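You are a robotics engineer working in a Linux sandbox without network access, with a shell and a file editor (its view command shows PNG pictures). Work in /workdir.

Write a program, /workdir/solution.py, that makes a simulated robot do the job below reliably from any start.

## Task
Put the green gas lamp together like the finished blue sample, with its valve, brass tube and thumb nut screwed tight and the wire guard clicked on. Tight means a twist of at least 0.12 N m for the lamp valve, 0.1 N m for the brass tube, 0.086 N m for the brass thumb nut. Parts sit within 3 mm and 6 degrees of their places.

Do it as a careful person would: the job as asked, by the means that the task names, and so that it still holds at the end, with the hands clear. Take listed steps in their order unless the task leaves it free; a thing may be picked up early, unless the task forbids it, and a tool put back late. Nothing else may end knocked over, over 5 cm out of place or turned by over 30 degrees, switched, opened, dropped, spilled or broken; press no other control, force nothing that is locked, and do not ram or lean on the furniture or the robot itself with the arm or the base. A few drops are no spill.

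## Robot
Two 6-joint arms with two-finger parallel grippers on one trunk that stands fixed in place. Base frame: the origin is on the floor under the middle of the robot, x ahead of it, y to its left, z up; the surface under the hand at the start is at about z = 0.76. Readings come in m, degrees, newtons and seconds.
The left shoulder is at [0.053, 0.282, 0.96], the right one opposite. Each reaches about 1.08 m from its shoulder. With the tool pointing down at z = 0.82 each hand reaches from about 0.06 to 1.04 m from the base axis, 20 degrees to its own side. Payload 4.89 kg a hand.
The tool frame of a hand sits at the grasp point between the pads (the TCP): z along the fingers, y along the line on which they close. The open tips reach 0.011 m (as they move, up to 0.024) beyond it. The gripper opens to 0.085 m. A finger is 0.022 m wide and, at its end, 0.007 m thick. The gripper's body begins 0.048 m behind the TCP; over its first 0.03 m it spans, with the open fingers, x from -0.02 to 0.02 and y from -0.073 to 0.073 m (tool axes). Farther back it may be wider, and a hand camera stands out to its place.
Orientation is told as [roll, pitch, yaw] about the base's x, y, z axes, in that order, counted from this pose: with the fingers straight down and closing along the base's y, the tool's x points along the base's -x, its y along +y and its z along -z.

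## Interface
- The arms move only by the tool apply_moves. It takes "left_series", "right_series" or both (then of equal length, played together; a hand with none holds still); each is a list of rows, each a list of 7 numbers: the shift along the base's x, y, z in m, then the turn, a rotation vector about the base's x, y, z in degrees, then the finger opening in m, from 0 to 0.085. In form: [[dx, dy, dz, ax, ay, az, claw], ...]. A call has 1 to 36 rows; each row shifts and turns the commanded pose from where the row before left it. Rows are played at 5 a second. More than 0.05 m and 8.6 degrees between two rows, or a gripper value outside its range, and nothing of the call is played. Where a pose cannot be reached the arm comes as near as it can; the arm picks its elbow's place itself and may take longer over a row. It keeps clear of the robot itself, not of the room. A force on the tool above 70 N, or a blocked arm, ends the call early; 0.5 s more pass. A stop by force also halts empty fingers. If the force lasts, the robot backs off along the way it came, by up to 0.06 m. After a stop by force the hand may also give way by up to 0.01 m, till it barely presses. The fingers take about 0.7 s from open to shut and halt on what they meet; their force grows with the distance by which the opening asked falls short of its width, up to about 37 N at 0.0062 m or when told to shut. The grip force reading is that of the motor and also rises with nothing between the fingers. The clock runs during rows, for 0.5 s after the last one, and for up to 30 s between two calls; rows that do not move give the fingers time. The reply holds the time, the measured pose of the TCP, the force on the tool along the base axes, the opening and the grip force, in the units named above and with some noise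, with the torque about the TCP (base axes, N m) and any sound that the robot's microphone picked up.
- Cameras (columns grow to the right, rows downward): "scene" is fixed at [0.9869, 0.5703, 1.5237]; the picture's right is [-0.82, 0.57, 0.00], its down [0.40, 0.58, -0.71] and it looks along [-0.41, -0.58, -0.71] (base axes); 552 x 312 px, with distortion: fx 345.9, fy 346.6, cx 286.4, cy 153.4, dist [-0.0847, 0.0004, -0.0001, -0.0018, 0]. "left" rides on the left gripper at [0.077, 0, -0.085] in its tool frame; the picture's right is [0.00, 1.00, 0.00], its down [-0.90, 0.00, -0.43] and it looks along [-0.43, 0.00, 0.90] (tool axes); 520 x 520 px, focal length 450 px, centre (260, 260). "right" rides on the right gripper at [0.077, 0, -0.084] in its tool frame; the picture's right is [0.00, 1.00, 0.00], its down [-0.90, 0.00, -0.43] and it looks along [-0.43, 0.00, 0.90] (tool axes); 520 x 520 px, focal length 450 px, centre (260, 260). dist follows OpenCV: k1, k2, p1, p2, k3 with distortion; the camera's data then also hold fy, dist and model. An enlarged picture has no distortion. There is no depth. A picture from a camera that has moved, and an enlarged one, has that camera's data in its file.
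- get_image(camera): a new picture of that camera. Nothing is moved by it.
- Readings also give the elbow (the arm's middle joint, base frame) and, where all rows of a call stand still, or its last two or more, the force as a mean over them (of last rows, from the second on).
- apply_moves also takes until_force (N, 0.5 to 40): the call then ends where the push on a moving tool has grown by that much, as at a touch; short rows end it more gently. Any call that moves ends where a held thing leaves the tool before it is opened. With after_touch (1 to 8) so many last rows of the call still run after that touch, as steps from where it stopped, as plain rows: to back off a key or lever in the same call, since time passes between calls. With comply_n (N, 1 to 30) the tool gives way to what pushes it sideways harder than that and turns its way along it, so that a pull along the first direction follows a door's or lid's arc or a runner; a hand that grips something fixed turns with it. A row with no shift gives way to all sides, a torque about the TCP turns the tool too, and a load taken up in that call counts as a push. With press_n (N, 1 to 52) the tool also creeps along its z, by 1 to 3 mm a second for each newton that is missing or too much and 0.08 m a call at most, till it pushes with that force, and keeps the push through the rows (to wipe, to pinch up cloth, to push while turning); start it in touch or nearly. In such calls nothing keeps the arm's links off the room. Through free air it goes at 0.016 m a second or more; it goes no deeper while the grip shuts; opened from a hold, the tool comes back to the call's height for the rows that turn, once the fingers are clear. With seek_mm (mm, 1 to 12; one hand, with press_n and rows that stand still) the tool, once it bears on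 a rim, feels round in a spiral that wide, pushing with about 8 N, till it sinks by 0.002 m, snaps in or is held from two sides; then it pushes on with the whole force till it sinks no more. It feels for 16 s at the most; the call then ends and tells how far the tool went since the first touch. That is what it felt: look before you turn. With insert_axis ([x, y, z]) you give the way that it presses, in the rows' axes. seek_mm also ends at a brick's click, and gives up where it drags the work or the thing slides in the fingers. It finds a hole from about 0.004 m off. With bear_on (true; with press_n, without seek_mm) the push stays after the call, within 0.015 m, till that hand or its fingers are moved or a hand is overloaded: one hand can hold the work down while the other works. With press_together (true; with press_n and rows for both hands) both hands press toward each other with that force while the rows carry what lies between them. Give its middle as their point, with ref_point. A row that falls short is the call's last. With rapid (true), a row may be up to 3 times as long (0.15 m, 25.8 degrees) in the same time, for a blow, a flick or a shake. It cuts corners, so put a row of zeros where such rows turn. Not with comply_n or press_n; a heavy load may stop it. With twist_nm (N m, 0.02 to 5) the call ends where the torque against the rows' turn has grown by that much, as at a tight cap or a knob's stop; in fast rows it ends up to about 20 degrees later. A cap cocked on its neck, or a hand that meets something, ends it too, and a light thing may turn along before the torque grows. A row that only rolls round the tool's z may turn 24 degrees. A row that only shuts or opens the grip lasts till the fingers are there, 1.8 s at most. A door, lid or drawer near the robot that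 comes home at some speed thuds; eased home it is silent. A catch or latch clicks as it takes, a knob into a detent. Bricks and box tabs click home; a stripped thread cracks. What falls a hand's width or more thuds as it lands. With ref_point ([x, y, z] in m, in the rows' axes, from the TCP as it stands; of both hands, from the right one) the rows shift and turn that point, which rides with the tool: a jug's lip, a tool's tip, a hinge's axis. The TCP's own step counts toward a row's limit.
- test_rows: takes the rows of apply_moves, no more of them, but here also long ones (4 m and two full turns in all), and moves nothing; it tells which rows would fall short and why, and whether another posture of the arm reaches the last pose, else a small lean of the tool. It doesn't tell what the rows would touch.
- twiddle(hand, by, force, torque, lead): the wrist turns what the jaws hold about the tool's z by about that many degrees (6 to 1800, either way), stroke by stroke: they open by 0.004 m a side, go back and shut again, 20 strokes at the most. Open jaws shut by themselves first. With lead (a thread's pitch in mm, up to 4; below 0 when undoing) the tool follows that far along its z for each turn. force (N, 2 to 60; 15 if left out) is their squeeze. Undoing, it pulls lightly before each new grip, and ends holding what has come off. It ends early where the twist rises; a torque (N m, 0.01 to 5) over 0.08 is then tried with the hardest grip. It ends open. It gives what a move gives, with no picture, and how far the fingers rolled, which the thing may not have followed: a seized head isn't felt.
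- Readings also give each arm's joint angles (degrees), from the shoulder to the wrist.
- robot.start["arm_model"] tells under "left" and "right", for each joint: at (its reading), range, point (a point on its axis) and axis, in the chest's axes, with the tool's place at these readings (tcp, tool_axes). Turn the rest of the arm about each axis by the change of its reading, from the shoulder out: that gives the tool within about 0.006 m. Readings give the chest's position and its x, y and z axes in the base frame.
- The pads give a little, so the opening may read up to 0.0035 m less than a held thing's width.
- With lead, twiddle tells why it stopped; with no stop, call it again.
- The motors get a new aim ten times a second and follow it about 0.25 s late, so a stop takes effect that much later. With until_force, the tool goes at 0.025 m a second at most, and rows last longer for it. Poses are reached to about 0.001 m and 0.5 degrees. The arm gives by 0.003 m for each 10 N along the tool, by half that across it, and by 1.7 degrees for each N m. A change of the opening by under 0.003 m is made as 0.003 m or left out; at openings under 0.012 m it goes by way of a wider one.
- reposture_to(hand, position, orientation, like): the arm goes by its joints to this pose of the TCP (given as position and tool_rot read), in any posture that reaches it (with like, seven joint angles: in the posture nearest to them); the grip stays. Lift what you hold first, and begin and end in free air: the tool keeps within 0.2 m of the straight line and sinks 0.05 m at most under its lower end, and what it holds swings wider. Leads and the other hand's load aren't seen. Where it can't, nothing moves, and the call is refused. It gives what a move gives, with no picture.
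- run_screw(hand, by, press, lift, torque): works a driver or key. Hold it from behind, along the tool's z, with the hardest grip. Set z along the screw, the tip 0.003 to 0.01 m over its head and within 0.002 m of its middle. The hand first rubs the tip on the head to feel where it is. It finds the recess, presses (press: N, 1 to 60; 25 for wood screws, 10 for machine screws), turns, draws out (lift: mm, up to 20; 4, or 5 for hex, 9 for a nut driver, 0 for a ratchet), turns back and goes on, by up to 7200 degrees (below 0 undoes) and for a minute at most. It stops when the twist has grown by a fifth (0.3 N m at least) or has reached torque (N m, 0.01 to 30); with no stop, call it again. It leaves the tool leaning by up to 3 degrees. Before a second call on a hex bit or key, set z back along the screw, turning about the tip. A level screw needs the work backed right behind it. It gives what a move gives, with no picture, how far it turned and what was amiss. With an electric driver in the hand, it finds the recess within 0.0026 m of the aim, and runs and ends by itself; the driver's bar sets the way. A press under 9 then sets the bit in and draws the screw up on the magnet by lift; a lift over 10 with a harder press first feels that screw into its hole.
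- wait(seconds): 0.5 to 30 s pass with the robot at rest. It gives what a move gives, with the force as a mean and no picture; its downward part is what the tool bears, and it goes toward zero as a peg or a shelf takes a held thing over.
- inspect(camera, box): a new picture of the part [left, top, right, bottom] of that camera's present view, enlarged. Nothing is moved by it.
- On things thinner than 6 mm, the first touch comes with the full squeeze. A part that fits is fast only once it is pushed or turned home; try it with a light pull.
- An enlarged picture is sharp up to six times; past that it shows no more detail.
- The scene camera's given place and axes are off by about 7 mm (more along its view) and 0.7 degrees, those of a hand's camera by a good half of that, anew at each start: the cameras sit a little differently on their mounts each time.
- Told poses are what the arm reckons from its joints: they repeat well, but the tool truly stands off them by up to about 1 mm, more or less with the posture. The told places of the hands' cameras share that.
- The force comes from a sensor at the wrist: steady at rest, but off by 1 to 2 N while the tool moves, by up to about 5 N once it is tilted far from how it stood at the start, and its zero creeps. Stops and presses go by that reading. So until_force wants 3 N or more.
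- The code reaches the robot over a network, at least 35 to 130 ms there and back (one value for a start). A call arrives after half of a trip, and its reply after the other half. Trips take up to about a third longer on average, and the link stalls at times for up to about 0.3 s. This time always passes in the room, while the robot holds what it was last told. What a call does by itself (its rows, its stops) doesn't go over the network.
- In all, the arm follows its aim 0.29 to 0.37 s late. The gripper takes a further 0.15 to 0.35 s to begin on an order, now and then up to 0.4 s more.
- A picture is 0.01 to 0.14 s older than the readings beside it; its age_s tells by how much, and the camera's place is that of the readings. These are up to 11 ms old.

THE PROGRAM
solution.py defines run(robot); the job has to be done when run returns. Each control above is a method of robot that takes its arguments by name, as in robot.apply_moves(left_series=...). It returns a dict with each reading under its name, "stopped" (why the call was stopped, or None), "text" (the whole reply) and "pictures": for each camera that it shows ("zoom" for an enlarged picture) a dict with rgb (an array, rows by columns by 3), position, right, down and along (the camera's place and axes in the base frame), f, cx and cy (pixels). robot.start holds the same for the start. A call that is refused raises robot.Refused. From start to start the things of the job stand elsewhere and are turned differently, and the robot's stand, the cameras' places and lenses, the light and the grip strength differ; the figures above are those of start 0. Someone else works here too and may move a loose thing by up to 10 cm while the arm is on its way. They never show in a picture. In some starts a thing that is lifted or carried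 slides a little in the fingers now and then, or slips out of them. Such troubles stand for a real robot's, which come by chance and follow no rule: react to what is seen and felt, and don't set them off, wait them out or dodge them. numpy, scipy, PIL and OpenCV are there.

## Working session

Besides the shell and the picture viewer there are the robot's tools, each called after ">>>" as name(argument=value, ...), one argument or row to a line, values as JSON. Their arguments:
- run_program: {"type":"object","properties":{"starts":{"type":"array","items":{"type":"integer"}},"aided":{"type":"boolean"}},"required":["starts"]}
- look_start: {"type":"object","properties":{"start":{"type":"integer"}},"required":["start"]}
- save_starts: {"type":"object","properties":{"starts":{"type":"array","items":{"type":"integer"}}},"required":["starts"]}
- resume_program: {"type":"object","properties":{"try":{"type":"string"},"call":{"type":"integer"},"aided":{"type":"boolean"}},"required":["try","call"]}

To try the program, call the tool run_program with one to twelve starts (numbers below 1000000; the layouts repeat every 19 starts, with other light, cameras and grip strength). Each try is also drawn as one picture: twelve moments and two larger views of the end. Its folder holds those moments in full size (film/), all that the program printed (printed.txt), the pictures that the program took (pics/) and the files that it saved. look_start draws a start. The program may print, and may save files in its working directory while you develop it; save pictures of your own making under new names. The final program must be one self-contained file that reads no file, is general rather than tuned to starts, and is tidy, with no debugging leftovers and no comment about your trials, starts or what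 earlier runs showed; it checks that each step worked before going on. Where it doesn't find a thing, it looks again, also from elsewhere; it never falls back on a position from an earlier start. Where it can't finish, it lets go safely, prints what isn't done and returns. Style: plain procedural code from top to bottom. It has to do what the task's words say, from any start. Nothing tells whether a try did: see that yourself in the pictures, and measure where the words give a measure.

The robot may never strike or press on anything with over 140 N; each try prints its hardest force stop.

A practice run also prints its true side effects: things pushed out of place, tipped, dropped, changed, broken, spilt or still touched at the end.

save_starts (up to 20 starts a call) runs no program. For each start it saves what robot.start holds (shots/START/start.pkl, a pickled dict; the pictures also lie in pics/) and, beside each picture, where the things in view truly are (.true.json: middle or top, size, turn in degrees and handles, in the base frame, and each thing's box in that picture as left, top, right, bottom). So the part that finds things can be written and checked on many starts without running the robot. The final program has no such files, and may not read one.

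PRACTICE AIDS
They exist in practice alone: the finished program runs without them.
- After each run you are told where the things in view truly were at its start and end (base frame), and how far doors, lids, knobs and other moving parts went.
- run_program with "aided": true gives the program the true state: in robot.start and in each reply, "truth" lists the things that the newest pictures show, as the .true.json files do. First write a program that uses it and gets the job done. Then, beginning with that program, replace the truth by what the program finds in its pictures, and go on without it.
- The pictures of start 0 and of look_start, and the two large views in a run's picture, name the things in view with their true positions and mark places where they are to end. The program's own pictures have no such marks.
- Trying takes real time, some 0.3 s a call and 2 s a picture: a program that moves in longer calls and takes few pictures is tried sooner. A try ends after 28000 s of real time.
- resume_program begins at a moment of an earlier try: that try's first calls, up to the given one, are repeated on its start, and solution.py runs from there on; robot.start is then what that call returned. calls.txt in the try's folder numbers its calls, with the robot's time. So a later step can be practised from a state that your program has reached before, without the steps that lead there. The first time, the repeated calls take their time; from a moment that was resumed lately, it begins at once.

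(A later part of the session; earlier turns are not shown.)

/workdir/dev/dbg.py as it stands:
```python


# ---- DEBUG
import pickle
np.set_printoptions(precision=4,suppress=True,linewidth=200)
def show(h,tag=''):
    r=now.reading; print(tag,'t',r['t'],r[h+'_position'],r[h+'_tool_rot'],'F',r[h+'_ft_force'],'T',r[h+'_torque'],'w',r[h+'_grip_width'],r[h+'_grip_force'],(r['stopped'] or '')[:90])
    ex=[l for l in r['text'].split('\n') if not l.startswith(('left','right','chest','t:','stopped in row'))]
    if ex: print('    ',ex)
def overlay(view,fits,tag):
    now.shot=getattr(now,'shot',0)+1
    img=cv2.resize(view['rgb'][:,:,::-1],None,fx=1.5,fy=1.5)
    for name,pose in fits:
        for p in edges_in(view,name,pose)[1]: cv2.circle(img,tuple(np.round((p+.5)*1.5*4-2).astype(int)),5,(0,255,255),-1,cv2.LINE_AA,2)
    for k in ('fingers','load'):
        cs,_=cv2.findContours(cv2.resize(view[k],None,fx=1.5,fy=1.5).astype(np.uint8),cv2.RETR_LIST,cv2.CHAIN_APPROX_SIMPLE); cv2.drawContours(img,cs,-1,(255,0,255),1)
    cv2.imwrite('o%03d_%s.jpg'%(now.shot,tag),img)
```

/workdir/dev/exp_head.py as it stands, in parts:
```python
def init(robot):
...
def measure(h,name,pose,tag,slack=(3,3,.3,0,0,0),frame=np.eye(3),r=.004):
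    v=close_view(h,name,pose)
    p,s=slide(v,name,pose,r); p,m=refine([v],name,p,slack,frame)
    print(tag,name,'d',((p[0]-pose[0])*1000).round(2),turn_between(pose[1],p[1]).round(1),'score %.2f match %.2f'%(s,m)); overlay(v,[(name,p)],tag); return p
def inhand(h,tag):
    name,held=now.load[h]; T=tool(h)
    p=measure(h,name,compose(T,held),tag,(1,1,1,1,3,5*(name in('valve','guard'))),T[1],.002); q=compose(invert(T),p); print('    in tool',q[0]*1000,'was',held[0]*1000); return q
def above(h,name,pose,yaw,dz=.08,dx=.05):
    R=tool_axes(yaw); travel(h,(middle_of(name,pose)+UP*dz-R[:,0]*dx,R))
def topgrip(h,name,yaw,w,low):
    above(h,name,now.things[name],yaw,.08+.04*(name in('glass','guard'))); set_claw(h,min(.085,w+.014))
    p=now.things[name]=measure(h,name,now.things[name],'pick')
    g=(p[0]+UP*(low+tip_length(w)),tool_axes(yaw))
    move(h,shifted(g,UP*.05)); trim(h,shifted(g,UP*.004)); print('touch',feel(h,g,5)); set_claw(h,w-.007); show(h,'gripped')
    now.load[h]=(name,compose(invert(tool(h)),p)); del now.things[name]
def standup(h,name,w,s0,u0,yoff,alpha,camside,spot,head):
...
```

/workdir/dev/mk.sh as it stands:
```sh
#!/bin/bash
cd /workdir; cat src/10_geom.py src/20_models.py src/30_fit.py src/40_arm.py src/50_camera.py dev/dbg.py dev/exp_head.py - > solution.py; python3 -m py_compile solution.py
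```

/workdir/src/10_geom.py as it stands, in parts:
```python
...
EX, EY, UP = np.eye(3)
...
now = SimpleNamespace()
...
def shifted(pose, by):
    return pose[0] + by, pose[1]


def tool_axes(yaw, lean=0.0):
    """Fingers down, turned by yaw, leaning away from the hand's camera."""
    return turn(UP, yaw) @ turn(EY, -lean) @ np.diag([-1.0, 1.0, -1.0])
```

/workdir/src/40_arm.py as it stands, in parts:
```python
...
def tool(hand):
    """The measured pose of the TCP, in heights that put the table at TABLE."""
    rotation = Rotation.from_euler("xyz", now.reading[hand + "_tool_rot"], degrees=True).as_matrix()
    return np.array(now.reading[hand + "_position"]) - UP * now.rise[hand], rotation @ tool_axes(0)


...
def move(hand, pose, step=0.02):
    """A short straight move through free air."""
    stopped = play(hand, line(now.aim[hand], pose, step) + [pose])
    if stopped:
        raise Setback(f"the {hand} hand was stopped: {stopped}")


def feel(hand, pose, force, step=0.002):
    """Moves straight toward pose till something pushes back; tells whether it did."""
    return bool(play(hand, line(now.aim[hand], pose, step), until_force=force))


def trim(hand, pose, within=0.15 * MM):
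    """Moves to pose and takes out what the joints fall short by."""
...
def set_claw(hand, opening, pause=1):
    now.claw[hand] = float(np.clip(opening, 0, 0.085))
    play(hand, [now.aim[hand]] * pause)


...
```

>>> run_program(
  starts=[5],
)

```text
start 5: the program crashed; ended at 31 s after 15 calls; force stops 0; side effects: none; picture: runs/008_start5/film.png
truly, at the start (base frame, m): green gas cartridge middle [0.755, -0.02, 0.811], turned -90.0 degrees; glass holder middle [0.647, 0.115, 0.767], turned -92.0 degrees; clay burner middle [0.628, -0.325, 0.77], turned 167.0 degrees; gas mantle middle [0.627, -0.092, 0.776], turned 33.0 degrees; lamp glass middle [0.719, 0.254, 0.799], turned 81.0 degrees; green lamp hood middle [0.75, 0.149, 0.771], turned 1.0 degrees; lamp valve middle [0.631, 0.023, 0.774], turned 64.0 degrees; brass tube middle [0.757, -0.164, 0.768], turned 51.0 degrees; wire guard middle [0.873, 0.192, 0.786], turned 67.0 degrees; brass thumb nut middle [0.718, -0.24, 0.766], turned -71.0 degrees; finished blue gas lamp middle [0.86, -0.29, 0.887], turned -90.0 degrees
truly, at the end (base frame, m): green gas cartridge middle [0.808, -0.02, 0.811], turned -50.0 degrees; glass holder middle [0.647, 0.115, 0.767], turned -92.0 degrees; clay burner middle [0.628, -0.325, 0.77], turned 167.0 degrees; gas mantle middle [0.627, -0.092, 0.776], turned 33.0 degrees; lamp glass middle [0.719, 0.254, 0.799], turned 81.0 degrees; green lamp hood middle [0.75, 0.149, 0.771], turned 1.0 degrees; lamp valve middle [0.631, 0.023, 0.774], turned 64.0 degrees; brass tube middle [0.757, -0.164, 0.768], turned 51.0 degrees; wire guard middle [0.873, 0.192, 0.786], turned 67.0 degrees; brass thumb nut middle [0.718, -0.24, 0.766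], turned -71.0 degrees
truly, parts that move: dial turns from 0 (shut) to 355 (open) degrees: 0 at the start, 0 to 0 on the way, 0 at the end
cart cartridge d [ 0.2  -0.   -0.24] [ 0.  0. -0.] score 0.67 match 0.90
False
gripped t 13.6 [0.7403, -0.0201, 0.8814] [-0.2, -0.2, -70.2] F [-1.8, -1.1, 1.3] T [0.08, -0.05, -0.01] w 0.0103 42.5 
lifted t 17.0 [0.7407, -0.02, 0.8916] [-0.2, -0.2, -70.1] F [-0.1, -0.2, -5.5] T [0.04, -0.02, -0.02] w 0.0103 43.1 
moved t 19.1 [0.7963, -0.0298, 0.8919] [0.0, -0.1, -30.3] F [0.0, -0.2, -6.0] T [0.01, 0.0, -0.01] w 0.0103 42.1 
False
down t 22.6 [0.7961, -0.0295, 0.8816] [-0.1, -0.1, -30.3] F [0.5, 0.4, -1.1] T [-0.01, 0.0, 0.02] w 0.0103 42.8 
cart2 cartridge d [1.37 0.64 0.  ] [-0.  0.  0.] score 0.72 match 0.92
clear 0.006856532168080451 [24.0998 71.4659 28.2888 54.768  91.2322 -1.2324]
Traceback (most recent call last):
  File "solution.py", line 654, in run
    standup(h,'valve',.0455,.003,-.012,.0068,45,1,(.64,.02),0)
    ~~~~~~~^^^^^^^^^^^^^^^^^^^^^^^^^^^^^^^^^^^^^^^^^^^^^^^^^^^
  File "solution.py", line 630, in standup
    travel(h,shifted(g,-g[1][:,2]*.07),w+.014)
    ~~~~~~^^^^^^^^^^^^^^^^^^^^^^^^^^^^^^^^^^^^
  File "solution.py", line 496, in travel
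    poses = route(hand, now.aim[hand], pose, widest, now.load[hand], without)
  File "solution.py", line 486, in route
    raise Setback(f"no clear way for the {hand} hand")
<run_path>.Setback: no clear way for the left hand
```

```bash
cd /workdir
dev/mk.sh <<'E'
def run(robot):
    init(robot); h='right'
    p=now.things['cartridge']; above(h,'cartridge',p,-70); set_claw(h,.026)
    p=measure(h,'cartridge',p,'cart'); g=(p[0]+UP*(.097+.0245),tool_axes(-70))
    move(h,shifted(g,UP*.02)); feel(h,g,4); set_claw(h,0)
    move(h,shifted(g,UP*.01),.003)
    t=(g[0]+[.055,-.01,0],tool_axes(-30)); move(h,shifted(t,UP*.01),.01)
    feel(h,shifted(t,-UP*.001),7,.001); set_claw(h,.026); move(h,shifted(t,UP*.05))
    now.things['cartridge']=measure(h,'cartridge',shifted(p,t[0]-g[0]),'cart2')
    h='left'
    standup(h,'valve',.0455,.003,-.012,.0068,36,1,(.615,.02),0)
    p=now.things['valve']; k=p[1][:,0]; yaw=np.degrees(np.arctan2(k[1],k[0])); yaw=(yaw+90)%180-90
    topgrip(h,'valve',yaw,.032,.0265); move(h,shifted(now.aim[h],UP*.04)); held=inhand(h,'held')
    above(h,'cartridge',now.things['cartridge'],-110,.1,.06); c=now.things['cartridge']=measure(h,'cartridge',now.things['cartridge'],'target'); held2=inhand(h,'held')
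    R=tool_axes(-110); seat=(c[0]+UP*.096-R@now.load[h][1][0],R)
    move(h,shifted(seat,UP*.03)); trim(h,shifted(seat,UP*.009)); show(h,'hover'); print(seat[0])
    print('touch',feel(h,shifted(seat,-UP*.002),5,.001),(tool(h)[0]-seat[0])*1000); show(h,'touch')
E
```

```text
(no output)
```

>>> run_program(
  starts=[5],
  aided=true,
)

```text
start 5: the program ran to its end; ended at 85 s after 48 calls; force stops 0; side effects: wj valve is still touched; picture: runs/009_start5/film.png
truly, at the start (base frame, m): green gas cartridge middle [0.755, -0.02, 0.811], turned -90.0 degrees; glass holder middle [0.647, 0.115, 0.767], turned -92.0 degrees; clay burner middle [0.628, -0.325, 0.77], turned 167.0 degrees; gas mantle middle [0.627, -0.092, 0.776], turned 33.0 degrees; lamp glass middle [0.719, 0.254, 0.799], turned 81.0 degrees; green lamp hood middle [0.75, 0.149, 0.771], turned 1.0 degrees; lamp valve middle [0.631, 0.023, 0.774], turned 64.0 degrees; brass tube middle [0.757, -0.164, 0.768], turned 51.0 degrees; wire guard middle [0.873, 0.192, 0.786], turned 67.0 degrees; brass thumb nut middle [0.718, -0.24, 0.766], turned -71.0 degrees; finished blue gas lamp middle [0.86, -0.29, 0.887], turned -90.0 degrees
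truly, at the end (base frame, m): green gas cartridge middle [0.807, -0.02, 0.811], turned -50.0 degrees; glass holder middle [0.647, 0.115, 0.767], turned -92.0 degrees; clay burner middle [0.628, -0.325, 0.77], turned 167.0 degrees; gas mantle middle [0.627, -0.092, 0.776], turned 33.0 degrees; lamp glass middle [0.719, 0.254, 0.799], turned 81.0 degrees; green lamp hood middle [0.75, 0.149, 0.771], turned 1.0 degrees; lamp valve middle [0.793, -0.036, 0.881], turned -20.0 degrees; brass tube middle [0.757, -0.164, 0.768], turned 51.0 degrees; wire guard middle [0.873, 0.192, 0.786], turned 67.0 degrees; brass thumb nut middle [0.718, -0.24, 0.766], turned -71.0 degrees; marmalade jar middle [1.03, -0.05, 0.822], turned -90.0 degrees; finished blue gas lamp middle [0.86, -0.29, 0.887], turned -90.0 degrees; salt shaker middle [1.04, -0.17, 0.804], turned 90.0 degrees; pepper mill middle [1.02, -0.25, 0.85], turned 90.0 degrees; butter dish lid middle [1.06, 0.17, 0.804], turned 100.0 degrees; butter dish middle [1.06, 0.17, 0.768], turned 100.0 degrees
truly, parts that move: dial turns from 0 (shut) to 355 (open) degrees: 0 at the start, 0 to 0 on the way, 0 at the end
cart cartridge d [ 0.2  -0.   -0.24] [ 0.  0. -0.] score 0.67 match 0.90
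cart2 cartridge d [0.26 0.45 0.01] [-0.  0. -0.] score 0.73 match 0.90
clear 0.018841801519661135 [24.0361 61.8812 45.641  71.5358 91.0616 -1.4615]
lying valve d [-0.24 -0.07 -0.08] [ 0.4 -0.6 -0. ] score 0.66 match 0.82
touch False
gripped t 36.8 [0.6344, 0.0219, 0.7874] [-0.3, 35.5, -25.8] F [-0.6, -0.7, 0.7] T [-0.03, -0.09, 0.05] w 0.0448 25.4 
held valve d [ 0.24  0.53 -0.24] [ 0.7 -0.1 -0. ] score 0.69 match 0.85
    in tool [12.7452 -6.1262 23.6459] was [12.8726 -6.7059 23.4414]
put 0.021186562539255747 [ 30.2571  51.0764 115.2867 218.811  106.7547  12.8546]
held2 valve d [12.6  -3.64 -0.2 ] [-0.   2.9  1.1] score 0.52 match 0.37
    in tool [ 5.4251 -8.2664 34.1304] was [12.8726 -6.7059 23.4414]
touch True [0.5049 0.4408 1.0818]
 t 46.4 [0.6049, 0.0285, 0.7852] [-0.5, -54.5, -8.8] F [0.0, 0.0, 0.7] T [0.13, 0.02, -0.13] w 0.0448 24.8 stopped in row 7 (left hand): the force on the tool changed by as much as was asked; the c
stood valve d [ 1.69 -0.09  0.41] [ 0.1 -0.3 -0.4] score 0.68 match 0.87
pick valve d [-0.02 -0.17  0.02] [0. 0. 0.] score 0.64 match 0.66
touch False
gripped t 65.9 [0.617, 0.0203, 0.8106] [0.1, 0.1, 70.0] F [-0.1, 0.1, 0.3] T [-0.02, -0.03, 0.01] w 0.0319 25.4 
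held valve d [ 0.74 -0.17  0.14] [0.  0.2 0.6] score 0.59 match 0.73
    in tool [ 0.4606 -0.7189 50.0208] was [ 0.5504  0.0303 50.1663]
target cartridge d [ 0.89 -0.68 -0.15] [ 0. -0. -0.] score 0.69 match 0.91
held valve d [ 0.95  0.41 -0.34] [ 0.  -0.3  0.8] score 0.61 match 0.73
    in tool [ 1.2524  0.7898 50.5071] was [ 0.5504  0.0303 50.1663]
hover t 82.4 [0.7958, -0.03, 0.9145] [0.5, -0.1, -110.1] F [-0.1, -0.2, -0.5] T [0.02, -0.02, 0.01] w 0.0319 25.4 
[ 0.7961 -0.0299  0.9058]
touch True [-1.1256  0.1375  4.9081]
touch t 84.8 [0.795, -0.0298, 0.9107] [0.6, 0.0, -110.1] F [-0.7, 0.2, -0.1] T [-0.02, -0.02, 0.0] w 0.0319 25.2 stopped in row 9 (left hand): the force on the tool changed by as much as was asked; the c
```

```bash
cd /workdir; ls; wc -l src/* dev/*.py; cat src/10_geom.py src/20_models.py
```

```text
__pycache__
dev
pics
runs
shots
solution.py
src
start0
tru.py
   67 src/10_geom.py
   43 src/20_models.py
  158 src/30_fit.py
  246 src/40_arm.py
   65 src/50_camera.py
   87 dev/base.py
   32 dev/cal1.py
   17 dev/dbg.py
   47 dev/dims.py
   47 dev/exp_head.py
   16 dev/kin_test.py
   13 dev/mont.py
   11 dev/vis.py
  849 total
from types import SimpleNamespace

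import cv2
import numpy as np
from scipy.optimize import least_squares
from scipy.spatial.transform import Rotation

MM = 0.001
EX, EY, UP = np.eye(3)
TABLE = 0.76
SIDE = {"left": 1, "right": -1}
ORDER = ["valve", "holder", "tube", "burner", "mantle", "glass", "guard", "hood", "nut"]

# What the program knows at the moment; run() fills it.
now = SimpleNamespace()


class Setback(Exception):
    """A step didn't work; the text says what was seen or felt."""


def unit(v):
    return np.asarray(v, float) / np.linalg.norm(v)


def cross(a, b):
    return np.array([a[1] * b[2] - a[2] * b[1], a[2] * b[0] - a[0] * b[2], a[0] * b[1] - a[1] * b[0]])


def turn(axis, degrees):
    return cv2.Rodrigues(unit(axis) * np.radians(degrees))[0]


def turn_between(axes_from, axes_to):
    """Rotation vector in degrees."""
    return Rotation.from_matrix(axes_to @ axes_from.T).as_rotvec(degrees=True)


def heading(degrees):
    return np.array([np.cos(np.radians(degrees)), np.sin(np.radians(degrees)), 0.0])


def tilt_of(pose):
    """Degrees by which a part's own axis is off the vertical."""
    return np.degrees(np.arccos(np.clip(pose[1][2, 2], -1, 1)))


def gap(a, b):
    """Level distance between two points."""
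    return np.hypot(a[0] - b[0], a[1] - b[1])


def compose(outer, inner):
    return outer[0] + outer[1] @ inner[0], outer[1] @ inner[1]


def invert(pose):
    return -pose[1].T @ pose[0], pose[1].T


def shifted(pose, by):
    return pose[0] + by, pose[1]


def tool_axes(yaw, lean=0.0):
    """Fingers down, turned by yaw, leaning away from the hand's camera."""
    return turn(UP, yaw) @ turn(EY, -lean) @ np.diag([-1.0, 1.0, -1.0])


# ---------------------------------------------------------------- the parts' shapes
# A part is a list of turned solids. A profile lists (radius, height) in mm. A part's own frame
# has its origin in the middle of its foot and z along its axis; a pose is (origin, axes).

def solid(profile, origin=(0, 0, 0), axes=np.eye(3), rims=True):
    profile = np.array(profile, float)
    raster = np.zeros((int(profile[:, 1].max() * 10) + 5, int(profile[:, 0].max() * 10) + 5), np.uint8)
    cv2.fillPoly(raster, [np.round(profile * 10 + [0, 1]).astype(np.int32)], 1)
    raster = cv2.erode(raster, np.ones((3, 3), np.uint8))
    return dict(profile=profile * MM, origin=np.array(origin) * MM, axes=axes, rims=rims, raster=raster)


def wire(start, direction, length):
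    across = unit(np.cross(direction, [0.3, 0.9, 0.2]))
    axes = np.stack([across, np.cross(direction, across), direction], 1)
    return solid([(0, 0), (1.4, 0), (1.4, length), (0, length)], start, axes, rims=False)


CAN = [(0, 20), (53, 20), (53, 62), (51.5, 68), (38, 86), (16, 93), (0, 93)]
SHAPES = {
    "cartridge": [solid(CAN, rims=False),
                  solid([(0, 93), (16, 93), (16, 96), (5.2, 96), (5.2, 102), (4.25, 103), (0, 103)])],
    "valve": [solid([(0, 8), (5.85, 8), (5.85, 0), (15.95, 0), (15.95, 32), (13.7, 34), (3.7, 34), (3.7, 41),
                     (3, 43), (0, 43)]),
              solid([(0, 15), (2.5, 15), (2.5, 20), (7.95, 20), (7.95, 28), (6.9, 29), (0, 29)],
                    (0, 0, 17.7), turn(EY, 90))],
    "holder": [solid([(4.65, 0), (32.45, 0), (32.45, 3), (28.15, 3), (28.15, 15), (26.9, 15), (25.65, 13.8),
                      (25.65, 3), (4.65, 3), (4.65, 0)])],
    "tube": [solid([(0, 7), (4.6, 7), (4.6, 0), (8.5, 0), (8.5, 25), (7.6, 26), (4, 26), (4, 34), (3.2, 35), (0, 35)])],
    "burner": [solid([(0, 9), (4.6, 9), (4.6, 0), (11, 0), (11, 10.5), (5, 10.5), (5, 20), (4, 21), (0, 21)])],
    "mantle": [solid([(0, 11), (5.6, 11), (5.6, 0), (9.5, 0), (9.5, 12), (10.35, 23.5), (5.3, 33), (0, 33)])],
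    "glass": [solid([(22.1, 0), (24.95, 0), (24.95, 78), (22.1, 78), (22.1, 0)])],
    "guard": [solid([(28.8, 0), (32, 0), (32, 9.1), (28.8, 9.1), (28.8, 0)]),
              solid([(0, 80.4), (8.9, 80.4), (8.9, 94), (2.8, 94), (2.8, 113), (2.2, 114), (0, 114)])]
             + [wire(heading(a) * 30.4 + 9 * UP, UP, 74) for a in (45, 135, 225, 315)]
             + [wire(heading(a) * 8 + 83 * UP, heading(a), 22.4) for a in (45, 135, 225, 315)],
    "hood": [solid([(3.6, 6), (9.5, 6), (9.5, 0), (37.95, 0), (37.95, 2.5), (11, 9.9), (11, 21), (3.6, 21), (3.6, 6)])],
    "nut": [solid([(0, 6), (3.6, 6), (3.6, 0), (10.9, 0), (10.8, 11.1), (8.8, 13), (0, 13)])],
}
MIDDLE = dict(cartridge=0.098, valve=0.02, holder=0.008, tube=0.016, burner=0.01, mantle=0.017, glass=0.05,
              guard=0.055, hood=0.01, nut=0.008)
```

```bash
cd /workdir; cat src/30_fit.py src/40_arm.py
```

```text
# ---------------------------------------------------------------- fitting a shape to a picture

def project(view, points):
    local = (points - view["at"]) @ view["axes"]
    return view["f"] * local[..., :2] / np.maximum(local[..., 2:], 1e-4) + view["centre"]


def sample(image, pixels):
    flat = pixels.reshape(-1, pixels.shape[-2], 2).astype(np.float32)
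    values = cv2.remap(image, flat[..., 0], flat[..., 1], cv2.INTER_LINEAR, borderMode=cv2.BORDER_REPLICATE)
    return values.reshape(pixels.shape[:-1] + image.shape[2:])


def in_picture(pixels, margin=2):
    return ((pixels > margin) & (pixels < 519 - margin)).all(-1)


def inside(shape, points):
    hit = np.zeros(points.shape[:-1], bool)
    for body in shape:
        local = (points - body["origin"]) @ body["axes"]
        rows, cols = body["raster"].shape
        row = np.clip(local[..., 2] * 1e4 + 1.5, 0, rows - 1).astype(int)
        col = np.minimum(np.hypot(local[..., 0], local[..., 1]) * 1e4 + 0.5, cols - 1).astype(int)
        hit |= body["raster"][row, col] > 0
    return hit


def outline(shape, eye, see_through=False):
    """Points and tangents of the rims and silhouettes that show from eye, in the part's frame."""
    points, tangents = [], []
    for body in shape:
        own = (eye - body["origin"]) @ body["axes"]
        own_points, own_tangents = [], []
        for (r0, s0), (r1, s1) in zip(body["profile"], body["profile"][1:]):
            if body["rims"] and r0 > 0:
                a = np.linspace(0, 2 * np.pi, int(24 + 3000 * r0), endpoint=False)
                own_points.append(np.stack([r0 * np.cos(a), r0 * np.sin(a), s0 + 0 * a], 1))
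                own_tangents.append(np.stack([-np.sin(a), np.cos(a), 0 * a], 1))
            if s1 - s0 < 2 * MM:
                continue
            cosine = (r0 + (r1 - r0) / (s1 - s0) * (own[2] - s0)) / max(np.hypot(own[0], own[1]), 1e-6)
            if abs(cosine) < 1:
                for a in np.arctan2(own[1], own[0]) + np.arccos(cosine) * np.array([-1, 1]):
                    ends = np.array([[r * np.cos(a), r * np.sin(a), s] for r, s in ((r0, s0), (r1, s1))])
                    t = np.linspace(0.08, 0.92, min(24, int(2 + 700 * (s1 - s0))))[:, None]
                    own_points.append(ends[0] + t * (ends[1] - ends[0]))
                    own_tangents.append(np.tile(unit(ends[1] - ends[0]), (len(t), 1)))
        if own_points:
            points.append(np.vstack(own_points) @ body["axes"].T + body["origin"])
            tangents.append(np.vstack(own_tangents) @ body["axes"].T)
    points, tangents = np.vstack(points), np.vstack(tangents)
    if see_through:
        return points, tangents
    rays = (eye - points) / np.linalg.norm(eye - points, axis=1, keepdims=True)
    steps = np.r_[0.5:6:0.5, 6:100:1.5] * MM
    shows = ~inside(shape, points[:, None] + rays[:, None] * steps[:, None]).any(1)
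    return points[shows], tangents[shows]


def edges_in(view, name, pose):
    """The part's visible edge points (base frame), their pixels and their normals in the picture."""
    at, axes = pose
    points, tangents = outline(SHAPES[name], (view["at"] - at) @ axes, name == "glass")
    points, tangents = points @ axes.T + at, tangents @ axes.T
    pixels = project(view, points)
    along = project(view, points + tangents * 1e-4) - pixels
    normals = along[:, ::-1] * [1, -1] / np.maximum(np.linalg.norm(along, axis=1, keepdims=True), 1e-9)
    between_fingers = np.abs((points - view["tool"][0]) @ view["tool"][1][:, 1]) < view["opening"] / 2
    keep = in_picture(pixels) & (between_fingers | (sample(view["fingers"], pixels) < 0.5))
    if name != view["holding"]:
        keep &= sample(view["load"], pixels) < 0.5
    return points[keep], pixels[keep], normals[keep]


def nearest_edges(view, pixels, normals, reach):
    """How far along each normal the picture's edge lies (pixels), and how clear it is (0 to 1)."""
    offsets = np.linspace(-reach, reach, 25)
    step = max(1.0, reach / 12)
    image = cv2.GaussianBlur(view["image"], (0, 0), step * 0.8)
    line = pixels[:, None] + normals[:, None] * offsets[:, None]
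    slope = np.linalg.norm(sample(image, line + normals[:, None] * step) - sample(image, line - normals[:, None] * step), axis=2)
    peak = (slope[:, 1:-1] >= slope[:, :-2]) & (slope[:, 1:-1] > slope[:, 2:])
    merit = peak * np.sqrt(slope[:, 1:-1]) * np.exp(-0.5 * (offsets[1:-1] / (0.6 * reach)) ** 2)
    best = merit.argmax(1) + 1
    before, top, after = (slope[np.arange(len(best)), best + k] for k in (-1, 0, 1))
    shift = np.clip(0.5 * (before - after) / np.minimum(before - 2 * top + after, -1e-6), -0.5, 0.5)
    clarity = np.clip((top - 0.05) / 0.15, 0, 1) * peak.any(1)
    return offsets[best] + shift * (offsets[1] - offsets[0]), clarity


def best_shift(view, name, pose, radius):
    """Slides the outline across the picture by up to radius (m); gives (score, shift in pixels)."""
    _, pixels, normals = edges_in(view, name, pose)
    if len(pixels) < 20:
        return 0.0, np.zeros(2)
    reach = radius * view["f"] / np.linalg.norm(pose[0] - view["at"])
    step = max(1.0, reach / 20)
    image = cv2.GaussianBlur(view["image"], (0, 0), step * 0.8)
    dx, dy = (cv2.Sobel(image, -1, *order, scale=step / 4) for order in ((1, 0), (0, 1)))
    tensor = np.dstack([(dx * dx).sum(2), 2 * (dx * dy).sum(2), (dy * dy).sum(2)])
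    line = np.arange(-reach, reach + step / 2, step)
    shifts = np.stack(np.meshgrid(line, line), -1).reshape(-1, 2)
    thin = slice(None, None, 1 + len(pixels) // 300)
    nx, ny = normals[thin].T
    values = sample(tensor, pixels[thin] + shifts[:, None])
    across = np.sqrt(np.maximum((values * np.stack([nx * nx, nx * ny, ny * ny], 1)).sum(2), 0))
    lengthwise = np.sqrt(np.maximum((values * np.stack([ny * ny, -nx * ny, nx * nx], 1)).sum(2), 0))
    slope = np.maximum(across - lengthwise, 0)
    scores = (slope / (slope + 0.12)).mean(1)
    return scores.max(), shifts[scores.argmax()]


def refine(views, name, pose, slack, frame=np.eye(3), reaches=(1.5, 1.0, 0.6, 0.4, 0.3, 0.3), prior=None):
    """Pulls the pose onto the pictures' edges. slack: how far it may be off along (mm) and
    about (degrees) the axes of frame. Gives the pose and the share of the outline that matches."""
    slack = np.array(slack, float) * np.repeat([MM, np.pi / 180], 3) + 1e-7
    at, axes = pose
    prior = pose if prior is None else prior
    match = 0.0
    for reach in reaches:
        middle = at + axes[:, 2] * MIDDLE[name]
        gone = np.r_[middle - prior[0] - prior[1][:, 2] * MIDDLE[name], Rotation.from_matrix(axes @ prior[1].T).as_rotvec()]
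        normal = np.eye(6)
        pull = -(gone.reshape(2, 3) @ frame).ravel() / slack
        matches = []
        for view in views:
            points, pixels, normals = edges_in(view, name, (at, axes))
            if len(points) < 20:
                return (at, axes), 0.0
            size = np.linalg.norm(middle - view["at"]) / view["f"]
            span = max(reach * MM / size, 2.0)
            offset, clarity = nearest_edges(view, pixels, normals, span)
            moves = [axis * 1e-5 for axis in frame.T] + [np.cross(axis, points - middle) * 1e-5 for axis in frame.T]
            slopes = np.stack([((project(view, points + m) - pixels) * normals).sum(1) for m in moves], 1) * 1e5 * slack
            weight = clarity / (1 + (offset / (0.4 * span)) ** 2) / (0.6 * span) ** 2
            normal += slopes.T @ (slopes * weight[:, None])
            pull += slopes.T @ (offset * weight)
            matches.append(np.minimum(2 * clarity, 1) * (np.abs(offset) < 0.6 * span))
        shift, spin = (np.linalg.solve(normal, pull) * slack).reshape(2, 3) @ frame.T
        axes = Rotation.from_rotvec(spin).as_matrix() @ axes
        at = middle + shift - axes[:, 2] * MIDDLE[name]
        match = np.concatenate(matches).mean()
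    return (at, axes), match


def ray_to_height(view, pixel, z):
    ray = np.append((pixel - view["centre"]) / view["f"], 1) @ view["axes"].T
    return view["at"] + ray * (z - view["at"][2]) / ray[2]


def slide(view, name, pose, radius):
    """The pose shifted level by up to radius to where its outline matches best, and the score."""
    score, shift = best_shift(view, name, pose, radius)
    middle = pose[0] + pose[1][:, 2] * MIDDLE[name]
    return (pose[0] + ray_to_height(view, project(view, middle) + shift, middle[2]) - middle, pose[1]), score


# ---------------------------------------------------------------- the arms: reach and clearance

LIMITS = np.array([[-120, 120], [-60, 105], [14, 155], [-55, 260], [22, 158], [-168, 168]])
UPPER_ARM, FOREARM, WRIST_SIDE, WRIST_AHEAD, TOOL_LENGTH = 0.425, 0.392, 0.134, 0.1, 0.242


def shoulder(hand):
    return np.array([0.06, 0.42 * SIDE[hand], 0.96])


def joints_for(hand, pose):
    """The six joint angles that put the tool at pose, elbow up; the elbow's is 0 when out of reach."""
    side, x, z = SIDE[hand], pose[1][:, 0], pose[1][:, 2]
    wrist = pose[0] - TOOL_LENGTH * z - shoulder(hand)
    swing = np.arctan2(wrist[1], wrist[0]) + np.arcsin(side * WRIST_SIDE / max(np.hypot(*wrist[:2]), WRIST_SIDE))
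    ahead = heading(np.degrees(swing))
    across = cross(UP, ahead)
    link = unit(cross(across, -z) + 1e-9)
    pitch = np.arctan2(-link[2], link @ ahead)
    out, rise = wrist @ ahead - WRIST_AHEAD * np.cos(pitch), wrist[2] + WRIST_AHEAD * np.sin(pitch)
    elbow = np.arccos(np.clip((out ** 2 + rise ** 2 - UPPER_ARM ** 2 - FOREARM ** 2) / (2 * UPPER_ARM * FOREARM), -1, 1))
    lift = np.arctan2(out, rise) - np.arctan2(FOREARM * np.sin(elbow), UPPER_ARM + FOREARM * np.cos(elbow))
    roll = -side * np.arctan2(x @ cross(z, -link), x @ -link)
    return np.degrees([-side * swing, lift, elbow, lift + elbow - pitch, np.arccos(np.clip(-side * z @ across, -1, 1)), roll])


def links_at(hand, joints):
    """The elbow, the three corners of the wrist, and the tool's axes at these joint angles."""
    side = SIDE[hand]
    _, lift, elbow, wrist, lean, roll = np.radians(joints)
    ahead = heading(-side * joints[0])
    across = cross(UP, ahead)
    link = ahead * np.cos(lift + elbow - wrist) - UP * np.sin(lift + elbow - wrist)
    corners = shoulder(hand) + np.cumsum([UPPER_ARM * (ahead * np.sin(lift) + UP * np.cos(lift)),
                                          FOREARM * (ahead * np.sin(lift + elbow) + UP * np.cos(lift + elbow)),
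                                          -side * WRIST_SIDE * across, WRIST_AHEAD * link], 0)
    z = -side * across * np.cos(lean) - cross(link, across) * np.sin(lean)
    x = -link * np.cos(roll) + side * cross(z, link) * np.sin(roll)
    return corners, np.stack([x, cross(z, x), z], 1)


def tip_length(opening):
    """How far the finger tips reach beyond the TCP."""
    return np.interp(opening / MM, [8, 20, 32, 50, 60, 70, 85], [24.5, 24.3, 23.5, 20.8, 19.1, 16.3, 10.9]) * MM


def hand_balls(opening):
    """Balls (x, y, z, radius) that cover the gripper, in the tool frame; the first twelve are the tips."""
    half, tip = opening / MM / 2, tip_length(opening) / MM
    balls = [(x, s * (half + 3.5), tip - z, 4) for z in (4, 9) for x in (-7.5, 0, 7.5) for s in (-1, 1)]
    balls += [(x, s * (half + 7), tip - z, 8) for z in (15, 24, 33) for x in (-4.5, 4.5) for s in (-1, 1)]
    balls += [(0, s * y, z, r) for s in (-1, 1)
              for y, z, r in ((half + 12, tip - 48, 16), (half + 20, tip - 64, 19), (48 + 0.15 * half, -78, 19), (24, -68, 21))]
    balls += [(0, 0, -68, 21), (81, 0, -99, 20), (55, 0, -112, 12)] + [(0, 0, z, 43) for z in range(-120, -290, -32)]
    return np.array(balls) * MM


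# Balls along each part's own axis: (height, radius) in mm.
BALLS = dict(valve=[(15, 23), (28, 20)], holder=[(8, 33)], tube=[(7, 11), (20, 11), (30, 7)], burner=[(8, 14)],
             mantle=[(8, 12), (23, 12)], glass=[(10, 27), (39, 29), (68, 27)], guard=[(6, 33), (40, 35), (74, 33), (105, 10)],
             hood=[(8, 39)], nut=[(6, 13)])
# Upright things as posts: (radius, height) in mm.
POSTS = dict(cartridge=[(95, 22), (55, 72), (41, 88), (18, 103)], sample=[(95, 22), (55, 75), (41, 235), (14, 256)],
             valve=[(30, 27), (16, 43)], holder=[(33, 15)], tube=[(9, 35)], burner=[(11, 21)], mantle=[(11, 33)],
             glass=[(25, 78)], guard=[(32, 85), (9, 114)], hood=[(38, 6), (22, 10), (11, 21)], nut=[(11, 13)])


def posts_of(name, pose):
    """Vertical cylinders (x, y, radius, top) that cover a thing."""
    if tilt_of(pose) < 20:
        return [(*pose[0][:2], r * MM, pose[0][2] + h * MM) for r, h in POSTS[name]]
    balls = [(pose[0] + pose[1][:, 2] * h * MM, r * MM) for h, r in BALLS[name]]
    if name == "valve":
        balls.append((pose[0] + pose[1] @ [0.024, 0, 0.018], 0.01))
    return [(*at[:2], r, at[2] + r) for at, r in balls]


def posts(*without):
    things = [post for name, pose in now.things.items() if name not in without for post in posts_of(name, pose)]
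    return np.array(things + now.clutter + [(9, 9, 0, 0)])


def clearance(hand, pose, opening, around, load=None):
    """The least room (m) between the arm with its load and the posts or the table; -1 if out of reach."""
    joints = joints_for(hand, pose)
    if (joints < LIMITS[:, 0]).any() or (joints > LIMITS[:, 1]).any():
        return -1.0
    balls = hand_balls(opening)
    if load:
        name, held = load
        balls = np.vstack([balls] + [[*(held[0] + held[1][:, 2] * h * MM), r * MM] for h, r in BALLS[name]])
    corners = links_at(hand, joints)[0]
    steps = np.array([-0.25, 0, 0.25, 0.5, 0.75, 0.88, 1])[:, None]
    arm = np.vstack([a + steps * (b - a) for a, b in zip(corners, corners[1:])])
    centres = np.vstack([arm, balls[:, :3] @ pose[1].T + pose[0]])
    radii = np.r_[np.full(len(arm), 0.05), balls[:, 3]]
    beside = np.hypot(centres[:, :1] - around[:, 0], centres[:, 1:2] - around[:, 1]) - around[:, 2]
    above = centres[:, 2:] - around[:, 3]
    room = (np.hypot(np.maximum(beside, 0), np.maximum(above, 0)).min(1) - radii).min()
    bulky = np.r_[0:len(arm), len(arm) + 24:len(centres) - (len(BALLS[load[0]]) if load else 0)]
    bulky = bulky[centres[bulky, 0] + radii[bulky] > now.near_edge - 0.02]
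    return min(room, (centres[bulky, 2] - radii[bulky]).min(initial=9) - TABLE)


# ---------------------------------------------------------------- the arms: moving

def call(control, **arguments):
    now.reading = getattr(now.robot, control)(**arguments)
    return now.reading


def tool(hand):
    """The measured pose of the TCP, in heights that put the table at TABLE."""
    rotation = Rotation.from_euler("xyz", now.reading[hand + "_tool_rot"], degrees=True).as_matrix()
    return np.array(now.reading[hand + "_position"]) - UP * now.rise[hand], rotation @ tool_axes(0)


def width(hand):
    return now.reading[hand + "_grip_width"]


def play(hand, poses, **options):
    """Plays the poses, one a row. Gives the reason if the robot stopped early."""
    rows = [[*(b[0] - a[0]), *turn_between(a[1], b[1]), now.claw[hand]] for a, b in zip([now.aim[hand]] + poses, poses)]
    for first in range(0, len(rows), 36):
        stopped = call("apply_moves", **{hand + "_series": np.array(rows[first:first + 36]).tolist()}, **options)["stopped"]
        if stopped:
            now.aim[hand] = tool(hand)
            return stopped
    now.aim[hand] = poses[-1]
    return None


def line(start, end, step):
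    spin = turn_between(start[1], end[1])
    count = int(max(np.linalg.norm(end[0] - start[0]) / step, np.linalg.norm(spin) / 8)) + 1
    return [(start[0] + (end[0] - start[0]) * t, Rotation.from_rotvec(spin * t, degrees=True).as_matrix() @ start[1])
            for t in np.arange(1, count + 1) / count]


def move(hand, pose, step=0.02):
    """A short straight move through free air."""
    stopped = play(hand, line(now.aim[hand], pose, step) + [pose])
    if stopped:
        raise Setback(f"the {hand} hand was stopped: {stopped}")


def feel(hand, pose, force, step=0.002):
    """Moves straight toward pose till something pushes back; tells whether it did."""
    return bool(play(hand, line(now.aim[hand], pose, step), until_force=force))


def trim(hand, pose, within=0.15 * MM):
    """Moves to pose and takes out what the joints fall short by."""
    move(hand, pose, 0.01)
    for _ in range(3):
        at, axes = tool(hand)
        if gap(at, pose[0]) < within and abs(at[2] - pose[0][2]) < 3 * within and np.linalg.norm(turn_between(axes, pose[1])) < 0.25:
            break
        now.aim[hand] = at, axes
        move(hand, pose)


def set_claw(hand, opening, pause=1):
    now.claw[hand] = float(np.clip(opening, 0, 0.085))
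    play(hand, [now.aim[hand]] * pause)


def sweep(hand, start, end, step):
    """Poses on a straight line, with the wrist's joints turning evenly, so that none winds up."""
    first, last = joints_for(hand, start), joints_for(hand, end)
    if np.abs(last - first)[4:].max() < 45 and np.linalg.norm(turn_between(start[1], end[1])) < 45:
        return line(start, end, step)
    count = int(max(np.linalg.norm(end[0] - start[0]) / step, np.linalg.norm(turn_between(start[1], end[1])) / 7.5)) + 1
    while True:
        poses = [(start[0] + (end[0] - start[0]) * t, links_at(hand, first + (last - first) * t)[1])
                 for t in np.arange(1, count + 1) / count]
        widest = max(np.linalg.norm(turn_between(a[1], b[1])) for a, b in zip([start] + poses, poses))
        if widest < 8.2:
            return poses
        count = int(count * widest / 8) + 1


def route(hand, start, end, opening, load, without=()):
    """The shortest of many ways by two waypoints that keeps clear; a load stays over the table."""
    around = posts(*without)
    ends = [(pose[0], clearance(hand, pose, opening, around, load)) for pose in (start, end)]
    chance = np.random.default_rng(0)
    ways = []
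    for count in range(500):
        height = max(start[0][2], end[0][2]) + (0.015 * count if count < 16 else chance.uniform(-0.05, 0.2))
        aside = np.zeros((2, 3)) if count < 16 else chance.normal([-0.04, 0, 0], [0.06, 0.06, 0.02], (2, 3))
        via = np.array([start[0], [*start[0][:2], height] + aside[0], [*end[0][:2], height] + aside[1], end[0]])
        ways.append((np.linalg.norm(np.diff(via, axis=0), axis=1).sum() + (0.06 if count >= 16 else 0), count, via))
    ways.sort(key=lambda way: way[:2])

    def is_clear(pose, margin):
        need = min([margin] + [max(room, -0.004) - 0.002 + 0.15 * np.linalg.norm(pose[0] - at) for at, room in ends])
        far_from_ends = min(np.linalg.norm(pose[0] - at) for at, _ in ends) > 0.03
        if load and far_from_ends:
            at, axes = compose(pose, load[1])
            lowest = min(at[2] + axes[2, 2] * h * MM - r * MM for h, r in BALLS[load[0]])
            if lowest < TABLE + 0.01 or inset(at) < 0.02:
                return False
        return clearance(hand, pose, opening, around, load) >= need

    step = 0.025 if load else 0.04
    for margin in (0.025, 0.012):
        for _, _, via in ways:
            first, second = (via[1], start[1]), (via[2], end[1])
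            if not (is_clear(first, margin) and is_clear(second, margin)):
                continue
            legs = [line(start, first, step), sweep(hand, first, second, step), line(second, end, step)]
            if all(is_clear(pose, margin) for leg in legs for pose in leg):
                return [pose for leg in legs for pose in leg + leg[-1:]]
    raise Setback(f"no clear way for the {hand} hand")


def travel(hand, pose, opening=None, without=()):
    """A longer move round whatever is in the way. The other hand makes room first."""
    for other in SIDE:
        if other != hand and not now.parked[other]:
            park(other)
    now.parked[hand] = False
    widest = max(width(hand), opening or 0)
    poses = route(hand, now.aim[hand], pose, widest, now.load[hand], without)
    if opening is not None:
        now.claw[hand] = float(opening)
    stopped = play(hand, poses)
    if stopped:
        raise Setback(f"the {hand} hand was stopped: {stopped}")
    if np.linalg.norm(tool(hand)[0] - pose[0]) > 2 * MM:
        trim(hand, pose, MM)


def park(hand):
    pose = np.array([0.48, 0.4 * SIDE[hand], 1.08]), tool_axes(0)
    play(hand, route(hand, now.aim[hand], pose, width(hand), None))
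    now.parked[hand] = True


def inset(at):
    """How far a point lies inside the table's edges."""
    return cv2.pointPolygonTest(now.table_outline, (float(at[0]), float(at[1])), True)
```

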